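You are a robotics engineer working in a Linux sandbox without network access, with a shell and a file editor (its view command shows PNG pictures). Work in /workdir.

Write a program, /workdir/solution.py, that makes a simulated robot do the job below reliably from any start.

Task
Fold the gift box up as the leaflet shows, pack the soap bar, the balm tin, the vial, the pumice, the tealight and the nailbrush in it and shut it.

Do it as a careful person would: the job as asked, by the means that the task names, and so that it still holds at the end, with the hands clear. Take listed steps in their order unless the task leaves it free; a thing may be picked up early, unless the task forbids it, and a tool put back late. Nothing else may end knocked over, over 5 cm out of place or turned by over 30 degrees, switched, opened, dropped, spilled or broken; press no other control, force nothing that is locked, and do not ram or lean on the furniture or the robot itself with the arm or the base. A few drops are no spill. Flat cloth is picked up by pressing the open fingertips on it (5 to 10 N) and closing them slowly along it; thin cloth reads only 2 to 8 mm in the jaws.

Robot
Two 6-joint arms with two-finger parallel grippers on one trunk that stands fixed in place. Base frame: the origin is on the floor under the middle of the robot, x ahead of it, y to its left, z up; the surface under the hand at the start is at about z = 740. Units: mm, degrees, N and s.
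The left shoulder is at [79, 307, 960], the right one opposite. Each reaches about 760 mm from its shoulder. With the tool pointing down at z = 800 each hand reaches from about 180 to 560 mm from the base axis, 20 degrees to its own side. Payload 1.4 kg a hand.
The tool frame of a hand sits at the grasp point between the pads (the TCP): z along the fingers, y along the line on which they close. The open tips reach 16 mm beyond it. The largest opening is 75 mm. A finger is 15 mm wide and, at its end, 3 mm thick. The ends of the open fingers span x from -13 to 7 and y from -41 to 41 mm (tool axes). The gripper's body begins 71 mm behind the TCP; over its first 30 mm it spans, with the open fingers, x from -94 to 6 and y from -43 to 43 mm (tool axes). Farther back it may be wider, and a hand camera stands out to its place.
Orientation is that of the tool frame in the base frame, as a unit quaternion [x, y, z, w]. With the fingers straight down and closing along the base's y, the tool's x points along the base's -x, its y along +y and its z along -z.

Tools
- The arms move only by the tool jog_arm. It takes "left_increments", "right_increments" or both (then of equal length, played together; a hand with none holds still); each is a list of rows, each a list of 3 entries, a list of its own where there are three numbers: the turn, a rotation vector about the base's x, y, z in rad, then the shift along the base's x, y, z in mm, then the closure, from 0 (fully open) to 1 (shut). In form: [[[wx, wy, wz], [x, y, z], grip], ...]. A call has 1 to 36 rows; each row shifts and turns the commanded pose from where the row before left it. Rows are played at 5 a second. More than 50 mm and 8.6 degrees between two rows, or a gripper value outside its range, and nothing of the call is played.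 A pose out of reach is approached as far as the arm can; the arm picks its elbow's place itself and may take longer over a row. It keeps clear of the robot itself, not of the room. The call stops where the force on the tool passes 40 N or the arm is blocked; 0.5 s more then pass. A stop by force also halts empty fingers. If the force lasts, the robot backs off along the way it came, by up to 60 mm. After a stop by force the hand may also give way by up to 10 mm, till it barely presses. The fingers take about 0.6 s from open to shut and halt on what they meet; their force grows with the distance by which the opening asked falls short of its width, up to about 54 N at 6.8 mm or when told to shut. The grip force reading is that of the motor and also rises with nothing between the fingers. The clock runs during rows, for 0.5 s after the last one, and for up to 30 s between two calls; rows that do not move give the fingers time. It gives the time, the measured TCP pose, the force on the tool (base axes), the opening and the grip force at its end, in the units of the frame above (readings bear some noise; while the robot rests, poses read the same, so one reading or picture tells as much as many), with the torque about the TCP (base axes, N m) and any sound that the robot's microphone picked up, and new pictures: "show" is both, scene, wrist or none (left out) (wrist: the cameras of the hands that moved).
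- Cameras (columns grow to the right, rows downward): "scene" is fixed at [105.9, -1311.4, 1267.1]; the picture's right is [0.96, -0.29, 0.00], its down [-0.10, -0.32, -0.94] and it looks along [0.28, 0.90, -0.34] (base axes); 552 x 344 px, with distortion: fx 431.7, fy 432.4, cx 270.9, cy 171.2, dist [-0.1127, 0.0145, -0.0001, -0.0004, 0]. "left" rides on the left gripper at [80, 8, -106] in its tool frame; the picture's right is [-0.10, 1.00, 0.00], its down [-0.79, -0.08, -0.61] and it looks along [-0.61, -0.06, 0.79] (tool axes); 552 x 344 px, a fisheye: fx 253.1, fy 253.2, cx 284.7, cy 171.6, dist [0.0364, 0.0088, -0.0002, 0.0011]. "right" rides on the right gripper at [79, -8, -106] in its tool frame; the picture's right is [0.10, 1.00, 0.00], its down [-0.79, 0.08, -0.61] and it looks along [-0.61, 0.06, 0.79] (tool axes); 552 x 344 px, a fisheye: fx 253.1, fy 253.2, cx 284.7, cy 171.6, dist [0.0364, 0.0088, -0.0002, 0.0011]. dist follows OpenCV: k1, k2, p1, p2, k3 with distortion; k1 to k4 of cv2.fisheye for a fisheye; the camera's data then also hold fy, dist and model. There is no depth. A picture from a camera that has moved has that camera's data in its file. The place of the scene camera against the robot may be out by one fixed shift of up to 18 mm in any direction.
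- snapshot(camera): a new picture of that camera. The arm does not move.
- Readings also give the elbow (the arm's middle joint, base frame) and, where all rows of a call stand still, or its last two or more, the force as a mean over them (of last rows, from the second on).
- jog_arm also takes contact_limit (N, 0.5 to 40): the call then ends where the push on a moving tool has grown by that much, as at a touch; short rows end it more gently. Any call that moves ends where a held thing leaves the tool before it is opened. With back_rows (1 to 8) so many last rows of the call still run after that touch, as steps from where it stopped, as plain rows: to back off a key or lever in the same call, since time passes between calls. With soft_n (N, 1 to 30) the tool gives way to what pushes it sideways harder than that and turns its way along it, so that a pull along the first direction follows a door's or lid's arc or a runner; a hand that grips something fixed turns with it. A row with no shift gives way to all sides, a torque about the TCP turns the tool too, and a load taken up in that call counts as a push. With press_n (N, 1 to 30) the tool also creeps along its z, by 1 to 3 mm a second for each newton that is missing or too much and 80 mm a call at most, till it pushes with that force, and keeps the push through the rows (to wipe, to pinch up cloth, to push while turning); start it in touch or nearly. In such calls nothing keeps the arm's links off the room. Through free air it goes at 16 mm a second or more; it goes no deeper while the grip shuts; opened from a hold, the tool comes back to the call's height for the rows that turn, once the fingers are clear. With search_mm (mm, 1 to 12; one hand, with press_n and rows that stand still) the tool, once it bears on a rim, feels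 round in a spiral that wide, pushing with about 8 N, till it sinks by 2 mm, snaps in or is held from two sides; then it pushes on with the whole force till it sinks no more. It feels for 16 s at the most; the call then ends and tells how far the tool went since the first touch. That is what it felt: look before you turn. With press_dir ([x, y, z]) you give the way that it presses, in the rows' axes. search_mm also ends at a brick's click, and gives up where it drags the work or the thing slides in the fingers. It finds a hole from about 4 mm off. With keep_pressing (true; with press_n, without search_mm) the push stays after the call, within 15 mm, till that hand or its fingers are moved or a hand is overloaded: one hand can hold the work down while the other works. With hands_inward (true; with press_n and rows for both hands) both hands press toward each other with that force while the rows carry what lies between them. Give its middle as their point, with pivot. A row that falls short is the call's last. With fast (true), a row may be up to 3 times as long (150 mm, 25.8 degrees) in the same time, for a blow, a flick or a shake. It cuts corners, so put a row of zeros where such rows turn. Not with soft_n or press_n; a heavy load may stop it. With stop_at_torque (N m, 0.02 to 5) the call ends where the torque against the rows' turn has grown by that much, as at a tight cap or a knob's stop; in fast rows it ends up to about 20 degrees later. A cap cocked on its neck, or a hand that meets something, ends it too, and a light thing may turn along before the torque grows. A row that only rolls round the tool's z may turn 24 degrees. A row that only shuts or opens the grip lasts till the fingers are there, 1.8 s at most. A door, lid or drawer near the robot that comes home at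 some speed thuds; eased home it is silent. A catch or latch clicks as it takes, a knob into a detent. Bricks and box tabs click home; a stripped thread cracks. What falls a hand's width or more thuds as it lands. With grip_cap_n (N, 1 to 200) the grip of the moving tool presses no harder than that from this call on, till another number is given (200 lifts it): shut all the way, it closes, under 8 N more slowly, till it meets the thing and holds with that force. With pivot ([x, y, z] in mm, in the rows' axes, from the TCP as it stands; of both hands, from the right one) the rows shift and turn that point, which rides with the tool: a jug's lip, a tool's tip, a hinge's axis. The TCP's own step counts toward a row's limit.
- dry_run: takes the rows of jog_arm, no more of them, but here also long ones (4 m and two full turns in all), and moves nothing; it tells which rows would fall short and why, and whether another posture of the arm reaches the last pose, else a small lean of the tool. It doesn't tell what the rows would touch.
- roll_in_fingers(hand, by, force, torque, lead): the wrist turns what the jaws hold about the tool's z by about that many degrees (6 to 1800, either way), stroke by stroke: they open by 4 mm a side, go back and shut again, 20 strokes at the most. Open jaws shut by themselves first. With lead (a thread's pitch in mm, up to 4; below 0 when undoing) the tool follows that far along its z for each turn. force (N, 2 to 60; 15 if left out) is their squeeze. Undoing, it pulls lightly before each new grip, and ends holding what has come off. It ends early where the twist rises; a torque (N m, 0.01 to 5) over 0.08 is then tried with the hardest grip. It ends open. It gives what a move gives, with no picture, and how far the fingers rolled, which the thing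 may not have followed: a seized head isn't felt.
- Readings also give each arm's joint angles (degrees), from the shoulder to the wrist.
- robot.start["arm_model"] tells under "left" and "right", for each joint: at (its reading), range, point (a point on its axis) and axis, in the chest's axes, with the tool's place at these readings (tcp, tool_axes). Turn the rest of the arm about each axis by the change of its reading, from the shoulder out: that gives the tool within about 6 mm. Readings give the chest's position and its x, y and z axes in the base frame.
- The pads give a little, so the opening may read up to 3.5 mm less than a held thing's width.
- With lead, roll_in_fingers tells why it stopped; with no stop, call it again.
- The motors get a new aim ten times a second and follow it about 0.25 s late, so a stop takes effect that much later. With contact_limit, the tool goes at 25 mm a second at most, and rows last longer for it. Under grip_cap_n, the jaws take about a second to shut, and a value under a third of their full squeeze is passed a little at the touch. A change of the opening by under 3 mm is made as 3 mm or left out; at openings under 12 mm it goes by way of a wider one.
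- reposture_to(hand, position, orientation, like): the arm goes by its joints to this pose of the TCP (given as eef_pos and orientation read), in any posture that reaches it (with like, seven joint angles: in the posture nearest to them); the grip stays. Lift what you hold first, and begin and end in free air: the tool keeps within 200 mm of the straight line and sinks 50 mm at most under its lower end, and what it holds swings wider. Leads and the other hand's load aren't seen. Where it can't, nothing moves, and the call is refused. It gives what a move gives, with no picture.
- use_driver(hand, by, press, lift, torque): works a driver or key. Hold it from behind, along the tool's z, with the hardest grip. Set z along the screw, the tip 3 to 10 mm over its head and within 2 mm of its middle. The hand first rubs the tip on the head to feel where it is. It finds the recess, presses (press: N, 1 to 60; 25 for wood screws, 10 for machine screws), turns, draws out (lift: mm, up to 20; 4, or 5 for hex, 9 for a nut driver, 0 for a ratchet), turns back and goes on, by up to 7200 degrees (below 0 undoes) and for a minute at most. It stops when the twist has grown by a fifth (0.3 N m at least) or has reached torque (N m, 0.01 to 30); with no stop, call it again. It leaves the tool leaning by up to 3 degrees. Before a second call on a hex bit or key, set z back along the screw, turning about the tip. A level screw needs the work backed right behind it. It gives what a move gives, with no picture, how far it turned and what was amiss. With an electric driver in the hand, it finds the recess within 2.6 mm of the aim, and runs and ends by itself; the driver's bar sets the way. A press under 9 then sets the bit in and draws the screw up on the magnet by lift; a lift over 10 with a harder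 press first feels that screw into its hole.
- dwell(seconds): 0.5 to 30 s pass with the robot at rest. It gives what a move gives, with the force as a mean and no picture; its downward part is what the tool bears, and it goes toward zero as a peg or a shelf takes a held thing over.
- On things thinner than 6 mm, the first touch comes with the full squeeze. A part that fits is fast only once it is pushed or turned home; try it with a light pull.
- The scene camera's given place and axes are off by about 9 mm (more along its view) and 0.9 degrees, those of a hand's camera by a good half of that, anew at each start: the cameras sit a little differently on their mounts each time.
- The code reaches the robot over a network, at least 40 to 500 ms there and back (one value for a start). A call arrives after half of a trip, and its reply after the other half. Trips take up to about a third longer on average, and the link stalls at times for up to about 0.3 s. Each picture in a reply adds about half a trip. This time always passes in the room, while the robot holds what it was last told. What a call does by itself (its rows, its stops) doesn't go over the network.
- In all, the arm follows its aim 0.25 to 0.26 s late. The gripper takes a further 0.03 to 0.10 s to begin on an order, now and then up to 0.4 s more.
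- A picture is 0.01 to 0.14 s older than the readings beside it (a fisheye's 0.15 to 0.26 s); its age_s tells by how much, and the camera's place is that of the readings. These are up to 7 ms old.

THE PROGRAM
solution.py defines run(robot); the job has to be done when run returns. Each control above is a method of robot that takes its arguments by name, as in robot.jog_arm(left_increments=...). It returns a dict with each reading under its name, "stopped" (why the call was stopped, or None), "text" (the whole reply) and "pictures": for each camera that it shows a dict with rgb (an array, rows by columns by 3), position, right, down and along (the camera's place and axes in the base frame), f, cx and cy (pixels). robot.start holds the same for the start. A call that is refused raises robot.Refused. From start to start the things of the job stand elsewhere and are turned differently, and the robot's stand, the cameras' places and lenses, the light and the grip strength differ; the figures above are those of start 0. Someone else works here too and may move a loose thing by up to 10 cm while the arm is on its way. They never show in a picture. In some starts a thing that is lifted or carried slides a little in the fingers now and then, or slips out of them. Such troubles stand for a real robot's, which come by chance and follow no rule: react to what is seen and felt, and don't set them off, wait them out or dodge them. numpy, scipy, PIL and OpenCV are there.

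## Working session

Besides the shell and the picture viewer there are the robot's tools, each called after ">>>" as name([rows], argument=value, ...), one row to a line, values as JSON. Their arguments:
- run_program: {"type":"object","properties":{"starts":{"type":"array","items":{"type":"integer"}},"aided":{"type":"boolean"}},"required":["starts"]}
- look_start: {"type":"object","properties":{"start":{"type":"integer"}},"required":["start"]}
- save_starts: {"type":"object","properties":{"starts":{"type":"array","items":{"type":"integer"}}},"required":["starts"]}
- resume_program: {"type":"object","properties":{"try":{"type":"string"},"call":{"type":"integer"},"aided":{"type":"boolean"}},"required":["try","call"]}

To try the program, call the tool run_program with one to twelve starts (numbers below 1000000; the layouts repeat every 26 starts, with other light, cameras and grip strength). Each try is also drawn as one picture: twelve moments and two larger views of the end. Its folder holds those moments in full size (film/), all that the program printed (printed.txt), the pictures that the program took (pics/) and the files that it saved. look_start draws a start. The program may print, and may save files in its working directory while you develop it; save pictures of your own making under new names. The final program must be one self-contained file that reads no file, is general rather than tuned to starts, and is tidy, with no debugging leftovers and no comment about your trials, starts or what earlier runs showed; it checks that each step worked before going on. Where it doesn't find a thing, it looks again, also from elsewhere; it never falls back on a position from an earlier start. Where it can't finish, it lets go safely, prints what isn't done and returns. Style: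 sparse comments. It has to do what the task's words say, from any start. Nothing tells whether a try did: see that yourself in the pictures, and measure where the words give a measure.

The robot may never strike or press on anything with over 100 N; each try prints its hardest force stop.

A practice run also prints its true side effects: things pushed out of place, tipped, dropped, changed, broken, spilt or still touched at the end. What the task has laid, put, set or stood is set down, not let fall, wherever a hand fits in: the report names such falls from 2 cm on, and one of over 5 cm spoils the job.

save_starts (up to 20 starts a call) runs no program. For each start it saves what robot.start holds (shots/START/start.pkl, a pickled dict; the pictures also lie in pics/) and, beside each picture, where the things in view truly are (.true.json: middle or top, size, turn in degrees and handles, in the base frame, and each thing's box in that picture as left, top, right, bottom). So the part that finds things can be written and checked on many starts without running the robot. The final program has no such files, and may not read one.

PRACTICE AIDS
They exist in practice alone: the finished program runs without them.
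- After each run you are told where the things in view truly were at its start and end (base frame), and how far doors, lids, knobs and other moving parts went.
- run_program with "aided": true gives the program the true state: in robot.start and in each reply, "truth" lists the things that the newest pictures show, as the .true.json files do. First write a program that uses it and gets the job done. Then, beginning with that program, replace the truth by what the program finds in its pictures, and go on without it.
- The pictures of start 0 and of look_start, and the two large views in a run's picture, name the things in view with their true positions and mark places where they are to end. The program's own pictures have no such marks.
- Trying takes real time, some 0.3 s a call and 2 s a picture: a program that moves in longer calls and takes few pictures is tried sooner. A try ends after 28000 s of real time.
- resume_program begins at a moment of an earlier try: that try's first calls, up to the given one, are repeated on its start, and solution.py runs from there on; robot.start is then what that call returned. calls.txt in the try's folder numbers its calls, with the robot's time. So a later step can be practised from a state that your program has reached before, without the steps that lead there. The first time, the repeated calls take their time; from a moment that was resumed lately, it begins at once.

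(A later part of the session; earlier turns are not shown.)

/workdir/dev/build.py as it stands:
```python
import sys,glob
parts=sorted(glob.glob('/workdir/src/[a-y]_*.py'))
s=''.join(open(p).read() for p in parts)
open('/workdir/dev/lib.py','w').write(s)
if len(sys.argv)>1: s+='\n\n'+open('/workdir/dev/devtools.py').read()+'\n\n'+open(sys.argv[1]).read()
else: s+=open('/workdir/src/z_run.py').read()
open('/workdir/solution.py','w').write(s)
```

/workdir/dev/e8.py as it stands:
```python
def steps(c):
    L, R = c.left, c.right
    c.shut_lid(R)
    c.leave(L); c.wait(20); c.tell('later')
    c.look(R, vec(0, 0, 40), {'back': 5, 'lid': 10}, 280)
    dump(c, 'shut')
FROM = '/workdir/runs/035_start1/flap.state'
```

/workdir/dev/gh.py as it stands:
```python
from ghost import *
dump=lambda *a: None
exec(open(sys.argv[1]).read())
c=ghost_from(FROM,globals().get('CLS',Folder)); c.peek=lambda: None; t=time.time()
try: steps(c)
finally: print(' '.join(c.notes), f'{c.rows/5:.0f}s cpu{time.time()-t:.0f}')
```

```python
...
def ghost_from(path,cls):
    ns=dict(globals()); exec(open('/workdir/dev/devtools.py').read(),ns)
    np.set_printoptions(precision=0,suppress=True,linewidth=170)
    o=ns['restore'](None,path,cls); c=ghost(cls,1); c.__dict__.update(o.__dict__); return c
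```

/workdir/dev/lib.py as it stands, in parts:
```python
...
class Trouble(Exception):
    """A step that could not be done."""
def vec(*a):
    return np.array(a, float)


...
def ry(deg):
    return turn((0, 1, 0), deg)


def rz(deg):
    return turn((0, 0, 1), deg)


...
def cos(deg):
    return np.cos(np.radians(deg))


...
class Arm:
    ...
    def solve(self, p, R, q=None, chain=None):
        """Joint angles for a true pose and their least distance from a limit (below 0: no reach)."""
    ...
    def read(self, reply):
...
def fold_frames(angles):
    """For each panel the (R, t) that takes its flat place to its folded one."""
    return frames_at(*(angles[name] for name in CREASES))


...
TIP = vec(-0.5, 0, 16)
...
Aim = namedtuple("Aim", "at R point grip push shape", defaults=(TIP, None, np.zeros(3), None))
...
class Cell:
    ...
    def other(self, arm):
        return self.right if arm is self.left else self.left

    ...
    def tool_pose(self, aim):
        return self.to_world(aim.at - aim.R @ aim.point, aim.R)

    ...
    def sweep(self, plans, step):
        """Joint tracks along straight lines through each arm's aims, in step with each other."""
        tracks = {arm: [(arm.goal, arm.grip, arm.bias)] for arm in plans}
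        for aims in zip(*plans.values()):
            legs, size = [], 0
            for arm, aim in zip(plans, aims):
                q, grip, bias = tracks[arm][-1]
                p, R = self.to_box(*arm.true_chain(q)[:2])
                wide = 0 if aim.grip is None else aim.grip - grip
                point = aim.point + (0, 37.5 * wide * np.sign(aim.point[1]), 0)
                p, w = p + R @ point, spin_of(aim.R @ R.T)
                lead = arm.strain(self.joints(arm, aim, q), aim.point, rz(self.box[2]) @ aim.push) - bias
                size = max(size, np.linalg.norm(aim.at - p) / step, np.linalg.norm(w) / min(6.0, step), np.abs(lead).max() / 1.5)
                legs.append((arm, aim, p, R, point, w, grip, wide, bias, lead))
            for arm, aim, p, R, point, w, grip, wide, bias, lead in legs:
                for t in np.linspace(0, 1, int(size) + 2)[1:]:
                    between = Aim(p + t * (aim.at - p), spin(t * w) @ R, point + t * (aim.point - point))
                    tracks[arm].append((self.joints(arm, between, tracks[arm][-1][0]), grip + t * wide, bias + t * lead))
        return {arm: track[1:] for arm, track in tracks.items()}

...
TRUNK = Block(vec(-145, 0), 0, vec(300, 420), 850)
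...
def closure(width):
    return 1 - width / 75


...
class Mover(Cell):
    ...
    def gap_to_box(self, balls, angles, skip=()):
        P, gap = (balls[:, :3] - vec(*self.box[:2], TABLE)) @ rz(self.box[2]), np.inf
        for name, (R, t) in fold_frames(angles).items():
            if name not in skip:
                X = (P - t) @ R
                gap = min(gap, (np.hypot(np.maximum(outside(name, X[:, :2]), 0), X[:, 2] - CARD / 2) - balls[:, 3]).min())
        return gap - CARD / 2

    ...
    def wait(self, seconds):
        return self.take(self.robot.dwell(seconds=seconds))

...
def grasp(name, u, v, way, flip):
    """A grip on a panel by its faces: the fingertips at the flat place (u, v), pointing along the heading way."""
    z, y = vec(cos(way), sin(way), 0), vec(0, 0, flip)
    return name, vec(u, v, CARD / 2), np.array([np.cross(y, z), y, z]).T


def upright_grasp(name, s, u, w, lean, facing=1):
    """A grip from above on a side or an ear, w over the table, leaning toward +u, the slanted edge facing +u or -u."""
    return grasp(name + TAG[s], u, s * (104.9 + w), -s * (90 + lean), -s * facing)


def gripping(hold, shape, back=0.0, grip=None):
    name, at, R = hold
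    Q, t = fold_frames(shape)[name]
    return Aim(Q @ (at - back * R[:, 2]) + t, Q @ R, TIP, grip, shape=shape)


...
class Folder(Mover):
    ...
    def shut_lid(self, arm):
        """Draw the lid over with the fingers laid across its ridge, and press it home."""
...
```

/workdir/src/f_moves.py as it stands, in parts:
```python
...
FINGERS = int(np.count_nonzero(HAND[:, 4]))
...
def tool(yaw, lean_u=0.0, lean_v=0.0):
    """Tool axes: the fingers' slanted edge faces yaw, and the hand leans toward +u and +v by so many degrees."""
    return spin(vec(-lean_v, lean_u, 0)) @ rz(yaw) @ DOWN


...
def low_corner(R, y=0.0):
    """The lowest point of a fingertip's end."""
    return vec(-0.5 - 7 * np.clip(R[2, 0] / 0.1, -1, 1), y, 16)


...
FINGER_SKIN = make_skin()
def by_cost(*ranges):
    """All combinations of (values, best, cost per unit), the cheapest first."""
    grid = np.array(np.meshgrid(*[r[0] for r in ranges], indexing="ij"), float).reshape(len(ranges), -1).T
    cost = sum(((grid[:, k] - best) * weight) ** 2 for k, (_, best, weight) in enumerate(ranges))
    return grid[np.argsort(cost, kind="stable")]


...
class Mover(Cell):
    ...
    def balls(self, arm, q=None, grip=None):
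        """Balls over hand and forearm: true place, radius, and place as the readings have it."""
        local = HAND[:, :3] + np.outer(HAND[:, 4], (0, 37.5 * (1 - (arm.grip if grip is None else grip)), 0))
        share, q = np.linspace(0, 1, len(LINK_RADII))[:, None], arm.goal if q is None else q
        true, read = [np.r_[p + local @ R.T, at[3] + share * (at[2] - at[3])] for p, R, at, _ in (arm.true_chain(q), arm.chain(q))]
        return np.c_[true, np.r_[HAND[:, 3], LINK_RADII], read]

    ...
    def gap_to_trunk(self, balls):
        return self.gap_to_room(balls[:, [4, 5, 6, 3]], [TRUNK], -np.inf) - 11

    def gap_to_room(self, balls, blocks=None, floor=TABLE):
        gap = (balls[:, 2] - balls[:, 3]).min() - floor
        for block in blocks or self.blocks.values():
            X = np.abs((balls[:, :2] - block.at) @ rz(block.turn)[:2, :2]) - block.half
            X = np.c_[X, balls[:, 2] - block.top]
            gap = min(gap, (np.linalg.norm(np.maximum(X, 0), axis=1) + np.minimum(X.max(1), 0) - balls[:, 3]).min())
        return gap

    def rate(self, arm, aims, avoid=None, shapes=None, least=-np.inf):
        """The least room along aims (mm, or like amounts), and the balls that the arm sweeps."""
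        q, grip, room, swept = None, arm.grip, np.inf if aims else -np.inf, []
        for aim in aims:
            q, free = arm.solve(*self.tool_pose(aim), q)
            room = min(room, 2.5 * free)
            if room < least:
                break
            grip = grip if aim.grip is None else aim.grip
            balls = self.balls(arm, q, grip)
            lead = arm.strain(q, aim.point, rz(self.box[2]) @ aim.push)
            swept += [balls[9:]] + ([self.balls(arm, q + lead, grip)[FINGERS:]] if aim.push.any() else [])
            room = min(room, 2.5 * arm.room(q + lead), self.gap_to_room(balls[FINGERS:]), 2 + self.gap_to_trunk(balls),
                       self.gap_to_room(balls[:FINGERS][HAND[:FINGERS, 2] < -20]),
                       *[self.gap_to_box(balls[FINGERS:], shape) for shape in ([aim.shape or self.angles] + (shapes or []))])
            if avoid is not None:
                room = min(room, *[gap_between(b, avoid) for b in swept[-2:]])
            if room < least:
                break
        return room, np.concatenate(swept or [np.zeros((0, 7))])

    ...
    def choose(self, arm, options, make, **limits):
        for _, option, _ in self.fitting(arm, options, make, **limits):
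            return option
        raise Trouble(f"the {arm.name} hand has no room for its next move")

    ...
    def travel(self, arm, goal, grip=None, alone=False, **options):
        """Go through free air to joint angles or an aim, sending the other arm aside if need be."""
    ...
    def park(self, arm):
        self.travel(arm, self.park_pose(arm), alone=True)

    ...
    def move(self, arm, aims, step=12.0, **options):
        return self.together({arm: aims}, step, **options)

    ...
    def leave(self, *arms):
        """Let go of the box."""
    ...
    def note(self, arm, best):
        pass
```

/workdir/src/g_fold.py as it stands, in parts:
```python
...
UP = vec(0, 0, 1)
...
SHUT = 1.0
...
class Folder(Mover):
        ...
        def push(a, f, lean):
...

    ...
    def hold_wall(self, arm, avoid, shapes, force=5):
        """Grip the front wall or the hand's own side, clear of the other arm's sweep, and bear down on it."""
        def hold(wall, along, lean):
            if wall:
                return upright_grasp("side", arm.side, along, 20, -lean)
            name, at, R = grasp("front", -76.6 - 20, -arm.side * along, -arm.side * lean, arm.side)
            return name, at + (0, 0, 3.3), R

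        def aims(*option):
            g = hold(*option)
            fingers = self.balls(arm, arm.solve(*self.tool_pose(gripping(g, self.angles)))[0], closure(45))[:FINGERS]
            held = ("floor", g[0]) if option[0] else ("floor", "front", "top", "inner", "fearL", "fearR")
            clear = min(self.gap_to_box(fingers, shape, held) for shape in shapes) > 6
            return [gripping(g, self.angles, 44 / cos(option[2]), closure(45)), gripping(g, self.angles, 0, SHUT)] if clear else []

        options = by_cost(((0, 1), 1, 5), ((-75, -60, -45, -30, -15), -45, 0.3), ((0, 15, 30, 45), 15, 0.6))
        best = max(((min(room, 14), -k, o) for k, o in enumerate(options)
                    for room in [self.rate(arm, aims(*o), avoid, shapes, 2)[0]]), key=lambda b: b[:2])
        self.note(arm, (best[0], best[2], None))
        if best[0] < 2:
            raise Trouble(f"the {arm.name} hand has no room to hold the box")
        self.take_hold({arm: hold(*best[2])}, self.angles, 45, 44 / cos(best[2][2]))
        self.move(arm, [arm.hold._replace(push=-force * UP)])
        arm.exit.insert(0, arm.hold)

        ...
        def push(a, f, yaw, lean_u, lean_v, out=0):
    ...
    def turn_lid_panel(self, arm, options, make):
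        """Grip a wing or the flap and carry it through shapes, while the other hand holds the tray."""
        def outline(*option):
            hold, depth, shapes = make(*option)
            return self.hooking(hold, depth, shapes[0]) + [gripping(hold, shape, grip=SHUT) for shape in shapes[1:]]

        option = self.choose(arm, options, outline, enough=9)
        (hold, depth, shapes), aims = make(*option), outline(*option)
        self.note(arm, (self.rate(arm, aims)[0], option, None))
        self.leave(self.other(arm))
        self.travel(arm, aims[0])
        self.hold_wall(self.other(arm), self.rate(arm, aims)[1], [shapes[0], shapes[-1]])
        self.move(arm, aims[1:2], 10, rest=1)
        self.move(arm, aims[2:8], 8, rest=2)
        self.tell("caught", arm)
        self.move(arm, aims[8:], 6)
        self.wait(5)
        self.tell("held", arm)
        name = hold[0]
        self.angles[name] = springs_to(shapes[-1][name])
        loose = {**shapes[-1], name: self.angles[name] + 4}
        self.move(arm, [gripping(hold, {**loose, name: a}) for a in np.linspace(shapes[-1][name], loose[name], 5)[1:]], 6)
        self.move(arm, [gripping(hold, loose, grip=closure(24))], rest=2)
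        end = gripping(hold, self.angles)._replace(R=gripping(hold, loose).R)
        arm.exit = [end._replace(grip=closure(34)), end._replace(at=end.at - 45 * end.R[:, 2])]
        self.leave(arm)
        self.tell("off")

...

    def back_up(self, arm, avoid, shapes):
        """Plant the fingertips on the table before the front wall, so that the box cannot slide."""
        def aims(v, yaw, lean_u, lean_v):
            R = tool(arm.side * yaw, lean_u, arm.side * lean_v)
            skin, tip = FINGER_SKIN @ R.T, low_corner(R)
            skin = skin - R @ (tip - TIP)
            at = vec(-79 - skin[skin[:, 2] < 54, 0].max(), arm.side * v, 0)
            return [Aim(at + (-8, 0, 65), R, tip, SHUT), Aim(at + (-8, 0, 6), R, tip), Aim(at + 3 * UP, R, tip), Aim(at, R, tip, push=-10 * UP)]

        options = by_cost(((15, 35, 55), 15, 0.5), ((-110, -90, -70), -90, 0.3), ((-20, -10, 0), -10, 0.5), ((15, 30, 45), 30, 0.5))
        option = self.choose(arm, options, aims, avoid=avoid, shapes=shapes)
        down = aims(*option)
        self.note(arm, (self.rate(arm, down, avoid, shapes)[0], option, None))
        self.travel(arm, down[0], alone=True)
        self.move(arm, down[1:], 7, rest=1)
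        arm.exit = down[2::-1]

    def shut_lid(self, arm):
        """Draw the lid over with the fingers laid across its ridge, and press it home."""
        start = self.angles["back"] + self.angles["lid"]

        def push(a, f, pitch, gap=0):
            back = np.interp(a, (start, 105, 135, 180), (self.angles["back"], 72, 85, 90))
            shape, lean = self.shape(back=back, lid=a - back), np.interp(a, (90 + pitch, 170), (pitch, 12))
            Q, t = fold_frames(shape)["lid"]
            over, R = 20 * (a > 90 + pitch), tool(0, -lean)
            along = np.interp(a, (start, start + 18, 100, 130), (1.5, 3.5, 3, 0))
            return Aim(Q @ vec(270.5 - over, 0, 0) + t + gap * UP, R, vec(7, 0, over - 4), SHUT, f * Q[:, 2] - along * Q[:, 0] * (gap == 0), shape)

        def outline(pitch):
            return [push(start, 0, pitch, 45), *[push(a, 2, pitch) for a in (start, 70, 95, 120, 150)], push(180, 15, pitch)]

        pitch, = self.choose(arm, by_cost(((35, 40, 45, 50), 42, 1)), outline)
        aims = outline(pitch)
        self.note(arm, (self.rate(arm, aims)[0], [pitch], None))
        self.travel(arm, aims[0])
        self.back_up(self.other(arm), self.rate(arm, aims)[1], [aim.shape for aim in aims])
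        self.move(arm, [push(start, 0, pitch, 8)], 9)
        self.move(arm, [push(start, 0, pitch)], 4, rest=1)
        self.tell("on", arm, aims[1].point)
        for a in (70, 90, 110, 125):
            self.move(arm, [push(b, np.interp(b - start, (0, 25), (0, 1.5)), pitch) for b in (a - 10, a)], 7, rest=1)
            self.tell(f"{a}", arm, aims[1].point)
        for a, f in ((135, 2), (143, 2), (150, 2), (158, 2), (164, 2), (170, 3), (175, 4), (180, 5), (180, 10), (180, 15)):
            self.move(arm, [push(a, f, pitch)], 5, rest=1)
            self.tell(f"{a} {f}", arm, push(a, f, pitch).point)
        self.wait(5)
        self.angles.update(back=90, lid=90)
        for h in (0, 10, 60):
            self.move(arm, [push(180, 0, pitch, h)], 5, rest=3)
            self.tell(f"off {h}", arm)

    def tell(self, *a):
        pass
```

```bash
cd /workdir; python - <<'EOF'
import re
p='src/f_moves.py'; s=open(p).read()
s=s.replace("""            swept += [balls[9:]] + ([self.balls(arm, q + lead, grip)[FINGERS:]] if aim.push.any() else [])
            room = min(room, 2.5 * arm.room(q + lead), self.gap_to_room(balls[FINGERS:]), 2 + self.gap_to_trunk(balls),
""","""            swept += [balls[9:], self.balls(arm, q + lead, grip)[FINGERS:] if aim.push.any() else balls[-1:]]
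            room = min(room, 2.5 * arm.room(q + lead), self.gap_to_room(balls[FINGERS:]), 2 + self.gap_to_trunk(np.concatenate(swept[-2:])),
""")
open(p,'w').write(s)
p='src/g_fold.py'; s=open(p).read()
a=s.index("    def back_up(self"); b=s.index("    def shut_lid")
s=s[:a]+'''    def back_up(self, arm, avoid, shapes):
        """Set the fingers before the front wall, so that the box cannot slide."""
        def aims(v, yaw, lean_u, lean_v):
            R = tool(arm.side * yaw, lean_u, arm.side * lean_v)
            skin, tip = FINGER_SKIN @ R.T, low_corner(R)
            skin = skin - R @ (tip - TIP)
            at = vec(-79 - skin[skin[:, 2] < 46, 0].max(), arm.side * v, 8)
            return [Aim(at + (-8, 0, 60), R, tip, SHUT), Aim(at + (-8, 0, 0), R, tip), Aim(at, R, tip)]

        options = by_cost(((-15, 0, 15), 0, 0.5), ((-110, -90, -70), -90, 0.3), ((-20, -10, 0), -10, 0.5), ((15, 30, 45), 30, 0.5))
        option = self.choose(arm, options, aims, avoid=avoid, shapes=shapes)
        down = aims(*option)
        self.note(arm, (self.rate(arm, down, avoid, shapes)[0], option, None))
        self.travel(arm, down[0], alone=True)
        self.move(arm, down[1:], 7, rest=1)
        arm.exit = [down[1], down[0]._replace(at=down[0].at + (0, arm.side * 40, 0))]

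'''+s[b:]
s=s.replace("""        self.back_up(self.other(arm), self.rate(arm, aims)[1], [aim.shape for aim in aims])""",
"""        self.back_up(self.other(arm), self.rate(arm, aims[:5])[1], [aim.shape for aim in aims[:5]])""")
s=s.replace("""(start, 70, 95, 120, 150)], push(180, 15, pitch)]""","""(start, 80, 110, 135, 155)], push(180, 15, pitch)]""")
s=s.replace("""        for a in (70, 90, 110, 125):""","""        for a in (70, 90, 110, 125, 135):""")
s=s.replace("""        for a, f in ((135, 2), (143, 2),""","""        self.leave(self.other(arm))
        self.park(self.other(arm))
        for a, f in ((135, 2), (143, 2),""")
open(p,'w').write(s)
EOF
python dev/build.py dev/e8.py; cd dev; python gh.py e8.py
```

```text
r[40]27 6s cpu1Traceback (most recent call last):
  File "/workdir/dev/gh.py", line 5, in <module>
    try: steps(c)
         ~~~~~^^^
  File "<string>", line 3, in steps
  File "/workdir/dev/lib.py", line 1458, in shut_lid
    self.back_up(self.other(arm), self.rate(arm, aims[:5])[1], [aim.shape for aim in aims[:5]])
    ~~~~~~~~~~~~^^^^^^^^^^^^^^^^^^^^^^^^^^^^^^^^^^^^^^^^^^^^^^^^^^^^^^^^^^^^^^^^^^^^^^^^^^^^^^^
  File "/workdir/dev/lib.py", line 1432, in back_up
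    option = self.choose(arm, options, aims, avoid=avoid, shapes=shapes)
  File "/workdir/dev/lib.py", line 858, in choose
    raise Trouble(f"the {arm.name} hand has no room for its next move")
lib.Trouble: the left hand has no room for its next move
```

```bash
cd /workdir/dev; cat > t12.py <<'EOF'
from ghost import *
import itertools
for box in ((343,-65,-6),(370,-65,-6),(390,-65,-6),(370,-65,-25),(370,-65,15),(370,0,0)):
  for name in ('right','left'):
    c=ghost_from('/workdir/runs/035_start1/flap.state',Folder)
    c.box=vec(*box)+c.cal0-c.box0
    c.blocks={'trunk':TRUNK}
    c.park(c.left); c.park(c.right)
    try: c.shut_lid(c.arms[name]); r='ok'
    except Trouble as e: r=str(e)
    print(box,name,r,c.notes)
EOF
python t12.py
```

```text
(343, -65, -6) right the left hand has no room for its next move ['r[40]27']
(343, -65, -6) left the right hand has no room for its next move ['l[50]16']
(370, -65, -6) right the left hand has no room for its next move ['r[40]27']
(370, -65, -6) left the left hand has no room for its next move []
(390, -65, -6) right the left hand has no room for its next move ['r[40]27']
(390, -65, -6) left the left hand has no room for its next move []
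(370, -65, -25) right the left hand has no room for its next move ['r[40]27']
(370, -65, -25) left the left hand has no room for its next move []
(370, -65, 15) right the left hand has no room for its next move ['r[40]27']
(370, -65, 15) left the right hand has no room for its next move ['l[50]23']
(370, 0, 0) right the left hand has no room for its next move ['r[45]25']
(370, 0, 0) left the right hand has no room for its next move ['l[40]23']
```

```bash
cd /workdir/dev; cat > t12.py <<'EOF'
from ghost import *
c=ghost_from('/workdir/runs/035_start1/flap.state',Folder)
print(c.left.low,c.left.high)
def bu(arm,avoid,shapes):
    def aims(v, yaw, lean_u, lean_v):
        R = tool(arm.side * yaw, lean_u, arm.side * lean_v)
        skin, tip = FINGER_SKIN @ R.T, low_corner(R)
        skin = skin - R @ (tip - TIP)
        at = vec(-79 - skin[skin[:, 2] < 46, 0].max(), arm.side * v, 8)
        return [Aim(at + (-8, 0, 60), R, tip, SHUT), Aim(at + (-8, 0, 0), R, tip), Aim(at, R, tip)]
    out=[]
    for o in by_cost(((0,20,40), 0, 0.5), (range(-150,91,30), -90, 0.3), ((-20, -10, 0), -10, 0.5), ((15, 30, 45,55), 30, 0.5)):
        r0=c.rate(arm,aims(*o),least=0)[0]
        if r0>5: out.append((round(c.rate(arm,aims(*o),avoid,shapes)[0]),round(r0),o.astype(int).tolist()))
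    print(sorted(out,reverse=True)[:6])
    raise Trouble('x')
c.back_up=bu
for box in ((343,-65,-6),(375,-65,-6),(375,-65,-25),(375,-30,-25),(375,-100,-15)):
    c.box=vec(*box)+c.cal0-c.box0; print(box)
    try: c.shut_lid(c.right)
    except Trouble as e: pass
EOF
python t12.py
```

```text
[-148.  -88.    2.  -88.    2. -118.] [173. 118. 175.  88. 178. 118.]
(343, -65, -6)
[(7, 7, [40, -90, 0, 55]), (1, 7, [20, -90, 0, 55]), (-1, 15, [40, -90, 0, 45]), (-12, 7, [0, -90, 0, 55]), (-13, 13, [20, -90, 0, 45]), (-18, 10, [40, -60, 0, 30])]
(375, -65, -6)
[(13, 13, [40, -150, 0, 45]), (11, 11, [40, -150, 0, 55]), (10, 10, [20, -150, 0, 55]), (8, 8, [40, 60, -10, 30]), (7, 18, [40, -120, 0, 45]), (7, 12, [20, -120, 0, 55])]
(375, -65, -25)
[(10, 10, [40, -30, -20, 55]), (8, 8, [40, 60, -10, 30]), (8, 8, [40, 0, -20, 45]), (7, 8, [20, -120, 0, 55]), (7, 7, [40, 60, -20, 30]), (7, 7, [0, -150, -20, 55])]
(375, -30, -25)
[(10, 10, [40, -30, -20, 55]), (8, 8, [40, 0, -20, 45]), (5, 5, [40, 60, -20, 30]), (4, 21, [40, -30, -20, 45]), (4, 20, [40, -120, -20, 45]), (4, 19, [40, -120, 0, 45])]
(375, -100, -15)
[(17, 17, [40, -150, -10, 55]), (17, 17, [40, -150, -10, 45]), (17, 17, [20, -150, -10, 55]), (16, 16, [40, -120, -10, 55]), (15, 15, [40, -120, -20, 55]), (14, 14, [40, -150, 0, 45])]
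```

```bash
cd /workdir; python - <<'EOF'
p='src/g_fold.py'; s=open(p).read()
a=s.index("    def back_up(self"); b=s.index("    def tell(self")
s=s[:a]+'''    def shut_lid(self, arm):
        """Draw the lid over with the fingers laid across its ridge, and press it home."""
        start, other = self.angles["back"] + self.angles["lid"], self.other(arm)

        def push(a, f, v, pitch, gap=0):
            back = np.interp(a, (start, 105, 135, 180), (self.angles["back"], 72, 85, 90))
            shape, lean = self.shape(back=back, lid=a - back), np.interp(a, (90 + pitch, 170), (pitch, 12))
            Q, t = fold_frames(shape)["lid"]
            over, R = 20 * (a > 90 + pitch), tool(0, -lean)
            along = np.interp(a, (start, start + 18, 105, 120, 140), (0.5, 1, 1, 2.5, 0))
            return Aim(Q @ vec(270.5 - over, arm.side * v, 0) + t + gap * UP, R, vec(7, 0, over - 4), SHUT,
                       f * Q[:, 2] - along * Q[:, 0] * (gap == 0), shape)

        def outline(*option):
            return [push(start, 0, *option, 45), *[push(a, 2, *option) for a in (start, 80, 100, 122, 140, 160)], push(180, 15, *option)]

        option = self.choose(arm, by_cost(((0, 15, 30), 15, 0.3), ((35, 40, 45, 50), 42, 1)), outline)
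        aims = outline(*option)
        self.note(arm, (self.rate(arm, aims)[0], option, None))
        self.travel(arm, aims[0])
        self.hold_wall(other, self.rate(arm, aims[:5])[1], [aim.shape for aim in aims[1:5:3]])
        self.move(arm, [push(start, 0, *option, 8)], 9)
        self.move(arm, [push(start, 0, *option)], 4, rest=1)
        self.tell("on", arm, aims[1].point)
        for a in (70, 90, 110, 122):
            self.move(arm, [push(b, np.interp(b - start, (0, 25), (0, 1.5)), *option) for b in (a - 10, a)], 7, rest=1)
            self.tell(f"{a}", arm, aims[1].point)
        self.angles = aims[4].shape
        self.park(other)
        self.tell("alone", arm, aims[1].point)
        for a, f in ((130, 2), (137, 2), (143, 2), (150, 2), (158, 2), (164, 2), (170, 3), (175, 4), (180, 5), (180, 10), (180, 15)):
            self.move(arm, [push(a, f, *option)], 5, rest=1)
            self.tell(f"{a} {f}", arm, push(a, f, *option).point)
        self.wait(5)
        self.angles.update(back=90, lid=90)
        for h in (0, 10, 60):
            self.move(arm, [push(180, 0, *option, h)], 5, rest=3)
            self.tell(f"off {h}", arm)

'''+s[b:]
open(p,'w').write(s)
EOF
python dev/build.py dev/e8.py; cd dev; python gh.py e8.py
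```

```text
r[15,40]27 l[0,-60,30]-1 6s cpu1Traceback (most recent call last):
  File "/workdir/dev/gh.py", line 5, in <module>
    try: steps(c)
         ~~~~~^^^
  File "<string>", line 3, in steps
  File "/workdir/dev/lib.py", line 1442, in shut_lid
    self.hold_wall(other, self.rate(arm, aims[:5])[1], [aim.shape for aim in aims[1:5:3]])
    ~~~~~~~~~~~~~~^^^^^^^^^^^^^^^^^^^^^^^^^^^^^^^^^^^^^^^^^^^^^^^^^^^^^^^^^^^^^^^^^^^^^^^^
  File "/workdir/dev/lib.py", line 1286, in hold_wall
    raise Trouble(f"the {arm.name} hand has no room to hold the box")
lib.Trouble: the left hand has no room to hold the box
```

```bash
cd /workdir/dev; cat > t12.py <<'EOF'
from ghost import *
c=ghost_from('/workdir/runs/035_start1/flap.state',Folder)
def push(arm,a, f, v, pitch, start=53):
    back = np.interp(a, (start, 105, 135, 180), (41, 72, 85, 90))
    shape, lean = c.shape(back=back, lid=a - back), np.interp(a, (90 + pitch, 170), (pitch, 12))
    Q, t = fold_frames(shape)["lid"]
    over, R = 20 * (a > 90 + pitch), tool(0, -lean)
    return Aim(Q @ vec(270.5 - over, arm.side * v, 0) + t, R, vec(7, 0, over - 4), SHUT, f * Q[:, 2], shape)
def best(arm,avoid,shapes):
    def hold(wall, along, lean):
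        if wall:
            return upright_grasp("side", arm.side, along, 20, -lean, wall)
        name, at, R = grasp("front", -76.6 - 20, -arm.side * along, -arm.side * lean, arm.side)
        return name, at + (0, 0, 3.3), R
    out=[]
    for o in by_cost(((0, 1,-1), 1, 5), ((-88,-75, -60, -45, -30, -15), -45, 0.3), ((0, 15, 30, 45,55), 15, 0.6)):
        if o[0] and o[1]<-65: continue
        g=hold(*o)
        fingers = c.balls(arm, arm.solve(*c.tool_pose(gripping(g, c.angles)))[0], closure(45))[:FINGERS]
        held = ("floor", g[0]) if o[0] else ("floor", "front", "top", "inner", "fearL", "fearR")
        gp=min(c.gap_to_box(fingers, shape, held) for shape in shapes)
        A=[gripping(g, c.angles, 44 / cos(o[2]), closure(45)), gripping(g, c.angles, 0, SHUT)]
        r0=c.rate(arm,A,least=0)[0]
        if r0>3 and gp>3: out.append((round(min(gp,c.rate(arm,A,avoid,shapes)[0])),round(gp),round(r0),round(c.rate(arm,A,None,shapes)[0]),o.astype(int).tolist()))
    return sorted(out,reverse=True)[:2]
for box in ((343,-65,-6),(365,-65,-6),(365,-65,-20),(365,-30,10)):
  c.box=vec(*box)+c.cal0-c.box0
  for top in (105,115,125):
    A=[push(c.right,a,2,30,42) for a in (53,80,100,top)]
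    r,sw=c.rate(c.right,A)
    print(box,top,round(r),best(c.left,sw,[A[0].shape,A[-1].shape]))
EOF
python t12.py
```

```text
(343, -65, -6) 105 27 [(27, 39, 27, 27, [0, -15, 45]), (26, 44, 31, 26, [0, -30, 30])]
(343, -65, -6) 115 27 [(4, 28, 14, 4, [0, -15, 55]), (4, 15, 12, 4, [0, -30, 55])]
(343, -65, -6) 125 27 [(-5, 19, 42, -5, [0, -60, 30]), (-5, 5, 42, -5, [0, -75, 30])]
(365, -65, -6) 105 27 [(27, 39, 27, 27, [0, -15, 45]), (26, 44, 31, 26, [0, -30, 30])]
(365, -65, -6) 115 27 [(4, 28, 12, 4, [0, -15, 55]), (4, 15, 9, 4, [0, -30, 55])]
(365, -65, -6) 125 27 [(-5, 19, 42, -5, [0, -60, 30]), (-5, 5, 42, -5, [0, -75, 30])]
(365, -65, -20) 105 27 [(27, 39, 27, 27, [0, -15, 45]), (26, 44, 31, 26, [0, -30, 30])]
(365, -65, -20) 115 27 [(4, 28, 5, 4, [0, -15, 55]), (4, 4, 19, 8, [0, -60, 45])]
(365, -65, -20) 125 27 [(-5, 19, 42, -5, [0, -60, 30]), (-5, 5, 42, -5, [0, -75, 30])]
(365, -30, 10) 105 27 [(27, 39, 27, 27, [0, -15, 45]), (26, 44, 31, 26, [0, -30, 30])]
(365, -30, 10) 115 27 [(4, 28, 15, 4, [0, -15, 55]), (4, 15, 15, 4, [0, -30, 55])]
(365, -30, 10) 125 27 [(-5, 19, 42, -5, [0, -60, 30]), (-5, 5, 42, -5, [0, -75, 30])]
```

```bash
cd /workdir; python - <<'EOF'
p='src/g_fold.py'; s=open(p).read()
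s=s.replace("(start, 80, 100, 122, 140, 160)]","(start, 75, 95, 110, 135, 160)]")
s=s.replace("for a in (70, 90, 110, 122):","for a in (70, 90, 110):")
s=s.replace("(start, start + 18, 105, 120, 140), (0.5, 1, 1, 2.5, 0))","(start, start + 18, 100, 110, 125, 150), (0.5, 1, 1, 3, 2.5, 0))")
s=s.replace("for a, f in ((130, 2), (137, 2),","for a, f in ((116, 1.5), (123, 1.5), (130, 2), (137, 2),")
open(p,'w').write(s)
EOF
python dev/build.py dev/e8.py; cd dev; python gh.py e8.py
```

```text
r[15,40]27 l[0,-15,45]14 84s cpu2
```

>>> resume_program(try="035_start1", call=283, aided=true)

```text
start 1: the program ran to its end; ended at 816 s after 36 calls; force stops 0; side effects: gift box lid is still touched; picture: runs/038_start1/film.png
truly, at the start (base frame, mm): gift box middle [362.0, -56.0, 741.0], turned -97.0 degrees; soap bar middle [357.0, 182.0, 757.0], turned -96.0 degrees; gift box inside top [364.0, -56.0, 743.0], turned -97.0 degrees; balm tin middle [440.0, 167.0, 757.0], turned -110.0 degrees; vial middle [524.0, 151.0, 757.0], turned -103.0 degrees; pumice middle [339.0, -346.0, 757.0], turned 59.0 degrees; tealight middle [418.0, -379.0, 756.0], turned 67.0 degrees; nailbrush middle [496.0, -413.0, 757.0], turned 73.0 degrees; yellow t-shirt middle [492.0, 481.0, 773.0], its own corners (two of the hem, then the upper outer ends) [[507.0, 525.0, 741.0], [512.0, 470.0, 741.0], [511.0, 382.0, 741.0], [441.0, 526.0, 741.0]], the middle of its top edge [490.0, 451.0, 797.0], 19% lying open; muslin middle [504.0, -653.0, 754.0], its own corners [[494.0, -583.0, 741.0], [440.0, -628.0, 741.0], [534.0, -691.0, 767.0], [579.0, -621.0, 741.0]], 22% lying open; brush board middle [418.0, -379.0, 744.0], turned 67.0 degrees; soap board middle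 [440.0, 167.0, 744.0], turned -100.0 degrees; gift box left front ear middle [276.0, 86.0, 741.0], turned to -0.0 degrees (shut 90.0, open 0.0); gift box left side middle [378.0, 74.0, 741.0], turned to 0.0 degrees (shut 90.0, open 0.0)
truly, at the end (base frame, mm): gift box middle [162.0, -36.0, 741.0], turned -94.0 degrees; soap bar middle [357.0, 182.0, 757.0], turned -96.0 degrees; gift box inside top [163.0, -36.0, 743.0], turned -94.0 degrees; balm tin middle [440.0, 167.0, 757.0], turned -110.0 degrees; vial middle [524.0, 151.0, 757.0], turned -103.0 degrees; pumice middle [339.0, -346.0, 757.0], turned 59.0 degrees; tealight middle [418.0, -379.0, 756.0], turned 67.0 degrees; nailbrush middle [496.0, -413.0, 757.0], turned 73.0 degrees; gift box lid flap middle [285.0, -43.0, 920.0], turned to 100.5 degrees (shut 90.0, open 0.0); gift box lid middle [287.0, -43.0, 849.0], turned to 23.2 degrees (shut 90.0, open 0.0); gift box right lid wing middle [263.0, -146.0, 857.0], turned to 84.1 degrees (shut 90.0, open 0.0); gift box left lid wing middle [276.0, 61.0, 857.0], turned to 84.2 degrees (shut 90.0, open 0.0); gift box back wall middle [253.0, -41.0, 761.0], turned to 51.7 degrees (shut 90.0, open 0.0); gift box right back ear middle [230.0, -120.0, 767.0], turned to 89.9 degrees (shut 90.0, open 0.0); gift box left back ear middle [240.0, 39.0, 767.0], turned to 89.6 degrees (shut 90.0, open 0.0); gift box right side middle [155.0, -143.0, 766.0], turned to 88.8 degrees (shut 90.0, open 0.0)
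truly, parts that move: gift box left front ear turns from 90 (shut) to 0 (open) degrees: -0 at the start, -0 to 89.6 on the way, 89.6 at the end; gift box left side turns from 90 (shut) to 0 (open) degrees: 0 at the start, 0 to 88.9 on the way, 88.9 at the end; gift box lid flap turns from 90 (shut) to 0 (open) degrees: 90.7 at the start, 90.7 to 109.1 on the way, 100.5 at the end; gift box left lid wing turns from 90 (shut) to 0 (open) degrees: 84.3 at the start, 84.2 to 84.3 on the way, 84.2 at the end; gift box lid turns from 90 (shut) to 0 (open) degrees: 12 at the start, 12 to 43.9 on the way, 23.2 at the end; gift box right lid wing turns from 90 (shut) to 0 (open) degrees: 84.1 at the start, 84.1 to 84.1 on the way, 84.1 at the end; gift box left back ear turns from 90 (shut) to 0 (open) degrees: 90.1 at the start, 89.6 to 90.1 on the way, 89.6 at the end; gift box back wall turns from 90 (shut) to 0 (open) degrees: 41.1 at the start, 41.1 to 90.5 on the way, 51.7 at the end
 plan right [15, 40] None 27
 plan left [0, -15, 45] None 14
on t741 r tip[201,-13,149] lag[-2,2,1] P[-0.8,-0.3,-0.6] w0.0 box[342. -65.  -5.] 
70 t744 r tip[157,-13,176] lag[-2,2,1] P[-1.3,-0.4,-1.1] w0.0 lid=15
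90 t746 r tip[99,-13,192] lag[-1,2,2] P[-1.2,-0.3,-2.1] w0.0 lid=20
110 t749 r tip[36,-14,180] lag[-6,1,-5] P[-0.1,-0.6,-2.9] w0.0 lid=26
alone t758 r tip[36,-15,180] lag[-6,0,-6] P[-0.4,-0.6,-2.1] w0.0 box[341. -64.  -6.] lid=23 back=87
116 1.5 t759 r tip[22,-17,172] lag[-4,-2,-8] P[-0.5,-0.3,-0.9] w0.0 box[338. -65.  -6.] lid=24 back=90
123 1.5 t761 r tip[4,-17,167] lag[-3,-2,-6] P[-0.1,-0.2,-1.6] w0.0 box[330. -64.  -6.] lid=28
130 2 t762 r tip[-14,-17,156] lag[-5,-2,-6] P[-0.3,-0.3,-1.5] w0.0 box[325. -64.  -6.] lid=35 inner=97
137 2 t764 r tip[-13,-16,134] lag[-4,-1,-3] P[-0.0,0.1,-2.7] w0.0 box[310. -62.  -7.] 
143 2 t765 r tip[-22,-16,125] lag[-4,-1,-2] P[-0.5,-0.2,-1.8] w0.0 box[290. -59.  -9.] lid=31
150 2 t767 r tip[-33,-16,112] lag[-6,-1,-2] P[-0.4,-0.1,-1.5] w0.0 box[259. -55.  -9.] lid=26 back=89
158 2 t768 r tip[-43,-16,96] lag[-7,-1,-3] P[-0.2,-0.2,-1.0] w0.0 box[235. -51.  -9.] lid=25 back=86
164 2 t770 r tip[-46,-15,84] lag[-5,-0,-3] P[-0.3,-0.1,-0.4] w0.0 box[207. -47.  -7.] lid=23 back=78
170 3 t771 r tip[-52,-18,69] lag[-7,-3,-5] P[-0.2,-0.1,0.2] w0.0 box[159. -43.  -8.] lid=20 back=64
175 4 t772 r tip[-53,-19,57] lag[-6,-4,-6] P[-0.3,-0.3,0.3] w0.0 flap=105
180 5 t774 r tip[-52,-18,52] lag[-4,-3,-0] P[0.1,0.3,-4.9] w0.0 box[159. -42.  -8.] lid=25 back=59 flap=109
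180 10 t775 r tip[-51,-18,49] lag[-3,-3,-3] P[-0.7,0.3,-7.7] w0.0 lid=32 back=54
180 15 t776 r tip[-46,-19,44] lag[2,-4,-8] P[-1.9,0.0,-8.8] w0.0 lid=43 back=43
off 0 t783 r tip[-39,-15,52] lag[2,0,-2] P[-0.6,-0.1,-0.7] w0.0 lid=31 back=53
off 10 t785 r tip[-40,-15,64] lag[0,0,-0] P[-0.2,0.0,0.6] w0.0 box[161. -42.  -7.] z742.0 tilt2 lid=26 back=56 flap=101
off 60 t788 r tip[-42,-15,114] lag[-1,-0,0] P[-0.1,-0.0,0.4] w0.0 box[163. -42.  -8.] z743.0 tilt4 lid=25
later t808 box[162. -42.  -8.] z743.0 tilt3 
   >> 34 taken
 saw 8 right [229.1 -41.4  -5.7] [62.4 -3.1  0. ] n15 0.27 back=87±1.5(54) lid=75±4.0(24)
   >> 36 taken
 saw 9 right [290.6 -42.4  -3.3] [124.9  -8.1   0.4] n138 0.58 back=85±2.6(52) lid=29±2.6(23)
CHECKPOINT shut call 319
```

```bash
cd /workdir/dev; cat > t12.py <<'EOF'
from ghost import *
c=ghost_from('/workdir/runs/035_start1/flap.state',Folder)
c.blocks={'trunk':TRUNK}
def push(arm,a,f,v,beta,h,flip, start=53):
    back = np.interp(a, (start, 105, 135, 180), (41, 80, 90, 90))
    shape = c.shape(back=back, lid=a - back)
    Q, t = fold_frames(shape)["lid"]
    z,y=vec(1,0,0),vec(0,0,-flip)
    R=ry(beta)@rz(-arm.side*h)@ry(10)@np.array([np.cross(y,z),y,z]).T
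    return Aim(Q @ vec(270.5, arm.side * v, 0) + t, R, vec(-5,flip*6.9,-6), SHUT, f * Q[:, 2], shape)
for box in ((343,-65,-6),(365,-65,-6),(365,-20,-6),(365,-20,10)):
  c.box=vec(*box)+c.cal0-c.box0
  print(box)
  for h in (15,30,45):
    for flip in (1,-1):
      print(' h',h,flip,[round(c.rate(c.right,[push(c.right,a,2,0,b,h,flip)])[0]) for a,b in ((53,50),(53,45),(90,40),(110,15),(130,15),(150,15),(110,25),(130,25),(150,25),(160,35),(180,55))])
EOF
python t12.py
```

```text
(343, -65, -6)
 h 15 1 [16, 14, 32, 29, 43, 5, 36, 50, 23, 20, 24]
 h 15 -1 [-3, -6, 9, 7, 14, 6, 11, 5, -9, -22, -31]
 h 30 1 [12, 11, 26, 22, 36, -2, 29, 44, 18, 16, 19]
 h 30 -1 [-10, -11, -6, -6, -5, -5, -5, -5, -4, -4, -7]
 h 45 1 [-1, -2, 14, 12, 14, -2, 14, 15, 15, 12, 14]
 h 45 -1 [-20, -19, -9, -10, -9, -9, -9, -9, -10, -14, -18]
(365, -65, -6)
 h 15 1 [16, 14, 32, 29, 43, 23, 36, 50, 37, 34, 43]
 h 15 -1 [-3, -6, 9, 7, 14, 14, 11, 11, -1, -14, -23]
 h 30 1 [12, 11, 26, 22, 36, 16, 29, 44, 31, 24, 37]
 h 30 -1 [-10, -11, -6, -6, -5, -5, -5, -5, -4, -4, -5]
 h 45 1 [-1, -2, 14, 12, 14, 15, 14, 15, 18, 15, 14]
 h 45 -1 [-20, -19, -9, -10, -9, -9, -9, -9, -10, -14, -18]
(365, -20, -6)
 h 15 1 [16, 14, 32, 29, 43, 24, 36, 50, 38, 35, 44]
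 h 15 -1 [-3, -6, 9, 7, 14, 3, 11, -1, -13, -27, -38]
 h 30 1 [12, 11, 26, 22, 36, 17, 29, 44, 32, 24, 38]
 h 30 -1 [-10, -11, -6, -6, -5, -5, -5, -5, -4, -4, -17]
 h 45 1 [-1, -2, 14, 12, 15, 15, 14, 15, 18, 15, 14]
 h 45 -1 [-20, -19, -9, -10, -9, -9, -9, -9, -10, -14, -18]
(365, -20, 10)
 h 15 1 [16, 14, 32, 29, 43, 17, 36, 50, 31, 28, 37]
 h 15 -1 [-3, -6, 9, 7, 14, 17, 11, 16, 13, 14, 15]
 h 30 1 [12, 11, 26, 22, 36, 18, 29, 44, 32, 24, 41]
 h 30 -1 [-10, -11, -6, -6, -5, -5, -5, -5, -4, -4, -5]
 h 45 1 [-1, -2, 14, 12, 15, 15, 14, 15, 18, 15, 14]
 h 45 -1 [-20, -19, -9, -10, -9, -9, -9, -9, -10, -14, -18]
```

```bash
cd /workdir; python - <<'EOF'
p='src/g_fold.py'; s=open(p).read()
a=s.index("    def shut_lid(self"); b=s.index("    def tell(self")
s=s[:a]+'''    def shut_lid(self, arm):
        """Draw the lid over with a finger's back laid across its ridge, and press it home."""
        start, other, s = self.angles["back"] + self.angles["lid"], self.other(arm), arm.side

        def push(a, f, v, slant, least, gap=0):
            back = np.interp(a, (start, 110), (self.angles["back"], 90))
            shape, slope = self.shape(back=back, lid=a - back), np.interp(a, (75, 110, 140, 155, 180), (50, least, least, 25, 55))
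            Q, t = fold_frames(shape)["lid"]
            R = ry(slope) @ rz(-s * slant) @ ry(10) @ np.array([(0, s, 0), (0, 0, s), (1, 0, 0)]).T
            point, u = (vec(-5, -s * 6.9, -6), 270.5) if a < 155 else (vec(-0.5, -s * 3, 16), 249)
            down = np.interp(a, (start, 90, 110, 150), (0.5, 1, 2.5, 0)) * (gap == 0)
            return Aim(Q @ vec(u, s * v, 0) + t + gap * UP, R, point, SHUT, f * Q[:, 2] - down * Q[:, 0], shape)

        def outline(*option):
            return [push(start, 0, *option, 45), *[push(a, 2, *option) for a in (start, 75, 95, 110, 140, 155)], push(180, 15, *option)]

        option = self.choose(arm, by_cost(((0, 15, 30), 10, 0.3), ((5, 15, 30), 15, 0.5), ((12, 20), 12, 2)), outline)
        aims = outline(*option)
        self.note(arm, (self.rate(arm, aims)[0], option, None))
        self.travel(arm, aims[0])
        self.hold_wall(other, self.rate(arm, aims[:5])[1], [aim.shape for aim in aims[1:5:3]])
        self.move(arm, [push(start, 0, *option, 8)], 9)
        self.move(arm, [push(start, 0, *option)], 4, rest=1)
        self.tell("on", arm, aims[1].point)
        for a in (70, 90, 110):
            self.move(arm, [push(b, np.interp(b - start, (0, 25), (0, 1.5)), *option) for b in (a - 10, a)], 7, rest=1)
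            self.tell(f"{a}", arm, aims[1].point)
        self.angles = aims[4].shape
        self.park(other)
        self.tell("alone", arm, aims[1].point)
        for a, f in ((116, 1.5), (123, 1.5), (130, 2), (137, 2), (143, 2), (150, 2), (155, 2), (160, 2), (165, 2), (170, 3), (175, 4), (180, 5), (180, 10), (180, 15)):
            self.move(arm, [push(a, f, *option)], 5, rest=1)
            self.tell(f"{a} {f}", arm, push(a, f, *option).point)
        self.wait(5)
        self.angles.update(back=90, lid=90)
        for h in (0, 10, 60):
            self.move(arm, [push(180, 0, *option, h)], 5, rest=3)
            self.tell(f"off {h}", arm)

'''+s[b:]
open(p,'w').write(s)
EOF
python dev/build.py dev/e8.py; cd dev; python gh.py e8.py; python -c "
import numpy as np
s=-1;print(np.linalg.det(np.array([(0, s, 0), (0, 0, s), (1, 0, 0)]).T), np.cross((0,0,s),(1,0,0)))"
```

```text
r[0,15,12]11 l[0,-45,45]-2 7s cpu1
1.0 [ 0 -1  0]Traceback (most recent call last):
  File "/workdir/dev/gh.py", line 5, in <module>
    try: steps(c)
         ~~~~~^^^
  File "<string>", line 3, in steps
  File "/workdir/dev/lib.py", line 1442, in shut_lid
    self.hold_wall(other, self.rate(arm, aims[:5])[1], [aim.shape for aim in aims[1:5:3]])
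    ~~~~~~~~~~~~~~^^^^^^^^^^^^^^^^^^^^^^^^^^^^^^^^^^^^^^^^^^^^^^^^^^^^^^^^^^^^^^^^^^^^^^^^
  File "/workdir/dev/lib.py", line 1286, in hold_wall
    raise Trouble(f"the {arm.name} hand has no room to hold the box")
lib.Trouble: the left hand has no room to hold the box
```

```bash
cd /workdir/dev; cat > t12.py <<'EOF'
from ghost import *
c=ghost_from('/workdir/runs/035_start1/flap.state',Folder)
def push(a, f, v, slant, least, gap=0,s=-1,start=53):
    back = np.interp(a, (start, 110), (41, 90))
    shape, slope = c.shape(back=back, lid=a - back), np.interp(a, (75, 110, 140, 155, 180), (50, least, least, 25, 55))
    Q, t = fold_frames(shape)["lid"]
    R = ry(slope) @ rz(-s * slant) @ ry(10) @ np.array([(0, s, 0), (0, 0, s), (1, 0, 0)]).T
    point, u = (vec(-5, -s * 6.9, -6), 270.5) if a < 155 else (vec(-0.5, -s * 3, 16), 249)
    down = np.interp(a, (start, 90, 110, 150), (0.5, 1, 2.5, 0)) * (gap == 0)
    return Aim(Q @ vec(u, s * v, 0) + t + gap * UP, R, point, SHUT, f * Q[:, 2] - down * Q[:, 0], shape)
def best(arm,avoid,shapes):
    def hold(wall, along, lean):
        if wall:
            return upright_grasp("side", arm.side, along, 20, -lean, wall)
        name, at, R = grasp("front", -76.6 - 20, -arm.side * along, -arm.side * lean, arm.side)
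        return name, at + (0, 0, 3.3), R
    out=[]
    for o in by_cost(((0, 1,-1), 1, 5), ((-75, -60, -45, -30, -15), -45, 0.3), ((0, 15, 30, 45,55), 15, 0.6)):
        if o[0] and o[1]<-65: continue
        g=hold(*o)
        fingers = c.balls(arm, arm.solve(*c.tool_pose(gripping(g, c.angles)))[0], closure(45))[:FINGERS]
        held = ("floor", g[0]) if o[0] else ("floor", "front", "top", "inner", "fearL", "fearR")
        gp=min(c.gap_to_box(fingers, shape, held) for shape in shapes)
        A=[gripping(g, c.angles, 44 / cos(o[2]), closure(45)), gripping(g, c.angles, 0, SHUT)]
        if gp>3: out.append((round(min(gp,c.rate(arm,A,avoid,shapes,least=-20)[0])),o.astype(int).tolist()))
    return sorted(out,reverse=True)[:1]
for box in ((343,-65,-6),(360,-30,5)):
  c.box=vec(*box)+c.cal0-c.box0
  for v in (0,30,50):
   for slant in (15,30):
    A=[push(a,2,v,slant,15) for a in (53,75,95,110,140,155,180)]
    r,sw=c.rate(c.right,A[:4])
    print(box,v,slant,round(c.rate(c.right,A)[0]),best(c.left,sw,[A[0].shape,A[3].shape]))
EOF
python t12.py
```

```text
(343, -65, -6) 0 15 10 [(3, [0, -45, 55])]
(343, -65, -6) 0 30 5 [(5, [0, -30, 55])]
(343, -65, -6) 30 15 8 [(5, [0, -30, 55])]
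(343, -65, -6) 30 30 3 [(9, [0, -15, 55])]
(343, -65, -6) 50 15 6 [(9, [0, -15, 55])]
(343, -65, -6) 50 30 1 [(9, [0, -15, 55])]
(360, -30, 5) 0 15 16 [(3, [0, -45, 55])]
(360, -30, 5) 0 30 12 [(5, [0, -30, 55])]
(360, -30, 5) 30 15 16 [(5, [0, -30, 55])]
(360, -30, 5) 30 30 12 [(9, [0, -15, 55])]
(360, -30, 5) 50 15 16 [(9, [0, -15, 55])]
(360, -30, 5) 50 30 12 [(9, [0, -15, 55])]
```

```bash
cd /workdir/dev; sed -i 's/(53,75,95,110,140,155,180)/(53,75,95,103,140,155,180)/; s/np.interp(a, (75, 110, 140, 155, 180), (50, least, least, 25, 55))/np.interp(a, (75, 103, 115, 140, 155, 180), (50, 25, least, least, 25, 55))/' t12.py; python t12.py
```

```text
(343, -65, -6) 0 15 10 [(12, [0, -30, 55])]
(343, -65, -6) 0 30 5 [(15, [0, -45, 45])]
(343, -65, -6) 30 15 8 [(15, [0, -45, 45])]
(343, -65, -6) 30 30 3 [(25, [0, -30, 45])]
(343, -65, -6) 50 15 6 [(25, [0, -30, 45])]
(343, -65, -6) 50 30 1 [(25, [0, -15, 45])]
(360, -30, 5) 0 15 16 [(14, [0, -30, 55])]
(360, -30, 5) 0 30 12 [(15, [0, -15, 55])]
(360, -30, 5) 30 15 16 [(15, [0, -15, 55])]
(360, -30, 5) 30 30 12 [(25, [0, -30, 45])]
(360, -30, 5) 50 15 16 [(25, [0, -30, 45])]
(360, -30, 5) 50 30 12 [(25, [0, -15, 45])]
```

```bash
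cd /workdir; python - <<'EOF'
p='src/g_fold.py'; s=open(p).read()
s=s.replace("np.interp(a, (75, 110, 140, 155, 180), (50, least, least, 25, 55))","np.interp(a, (75, 103, 115, 140, 155, 180), (50, 25, least, least, 25, 55))")
s=s.replace("(start, 75, 95, 110, 140, 155)]","(start, 75, 90, 103, 140, 155)]")
s=s.replace("np.interp(a, (start, 90, 110, 150), (0.5, 1, 2.5, 0))","np.interp(a, (start, 90, 103, 150), (0.5, 1, 3, 0))")
s=s.replace("by_cost(((0, 15, 30), 10, 0.3), ((5, 15, 30), 15, 0.5), ((12, 20), 12, 2))","by_cost(((15, 30, 45), 35, 0.3), ((5, 15, 30), 15, 0.5), ((12, 20), 12, 2))")
s=s.replace("for a in (70, 90, 110):","for a in (70, 88, 103):")
s=s.replace("((116, 1.5), (123, 1.5),","((109, 1), (116, 1.5), (123, 1.5),")
s=s.replace("np.linalg.norm(w) / min(6.0, step)","np.linalg.norm(w) / min(6.0, step)")
s=s.replace("""            return grasp("front", -76.6""","""            return grasp("front", -76.6""")
s=s.replace("((0, 15, 30, 45), 15, 0.6))\n        best","((0, 15, 30, 45, 55), 15, 0.6))\n        best")
open(p,'w').write(s)
EOF
python dev/build.py dev/e8.py; cd dev; python gh.py e8.py
```

```text
r[15,15,12]10 l[0,-45,45]12 85s cpu2
```

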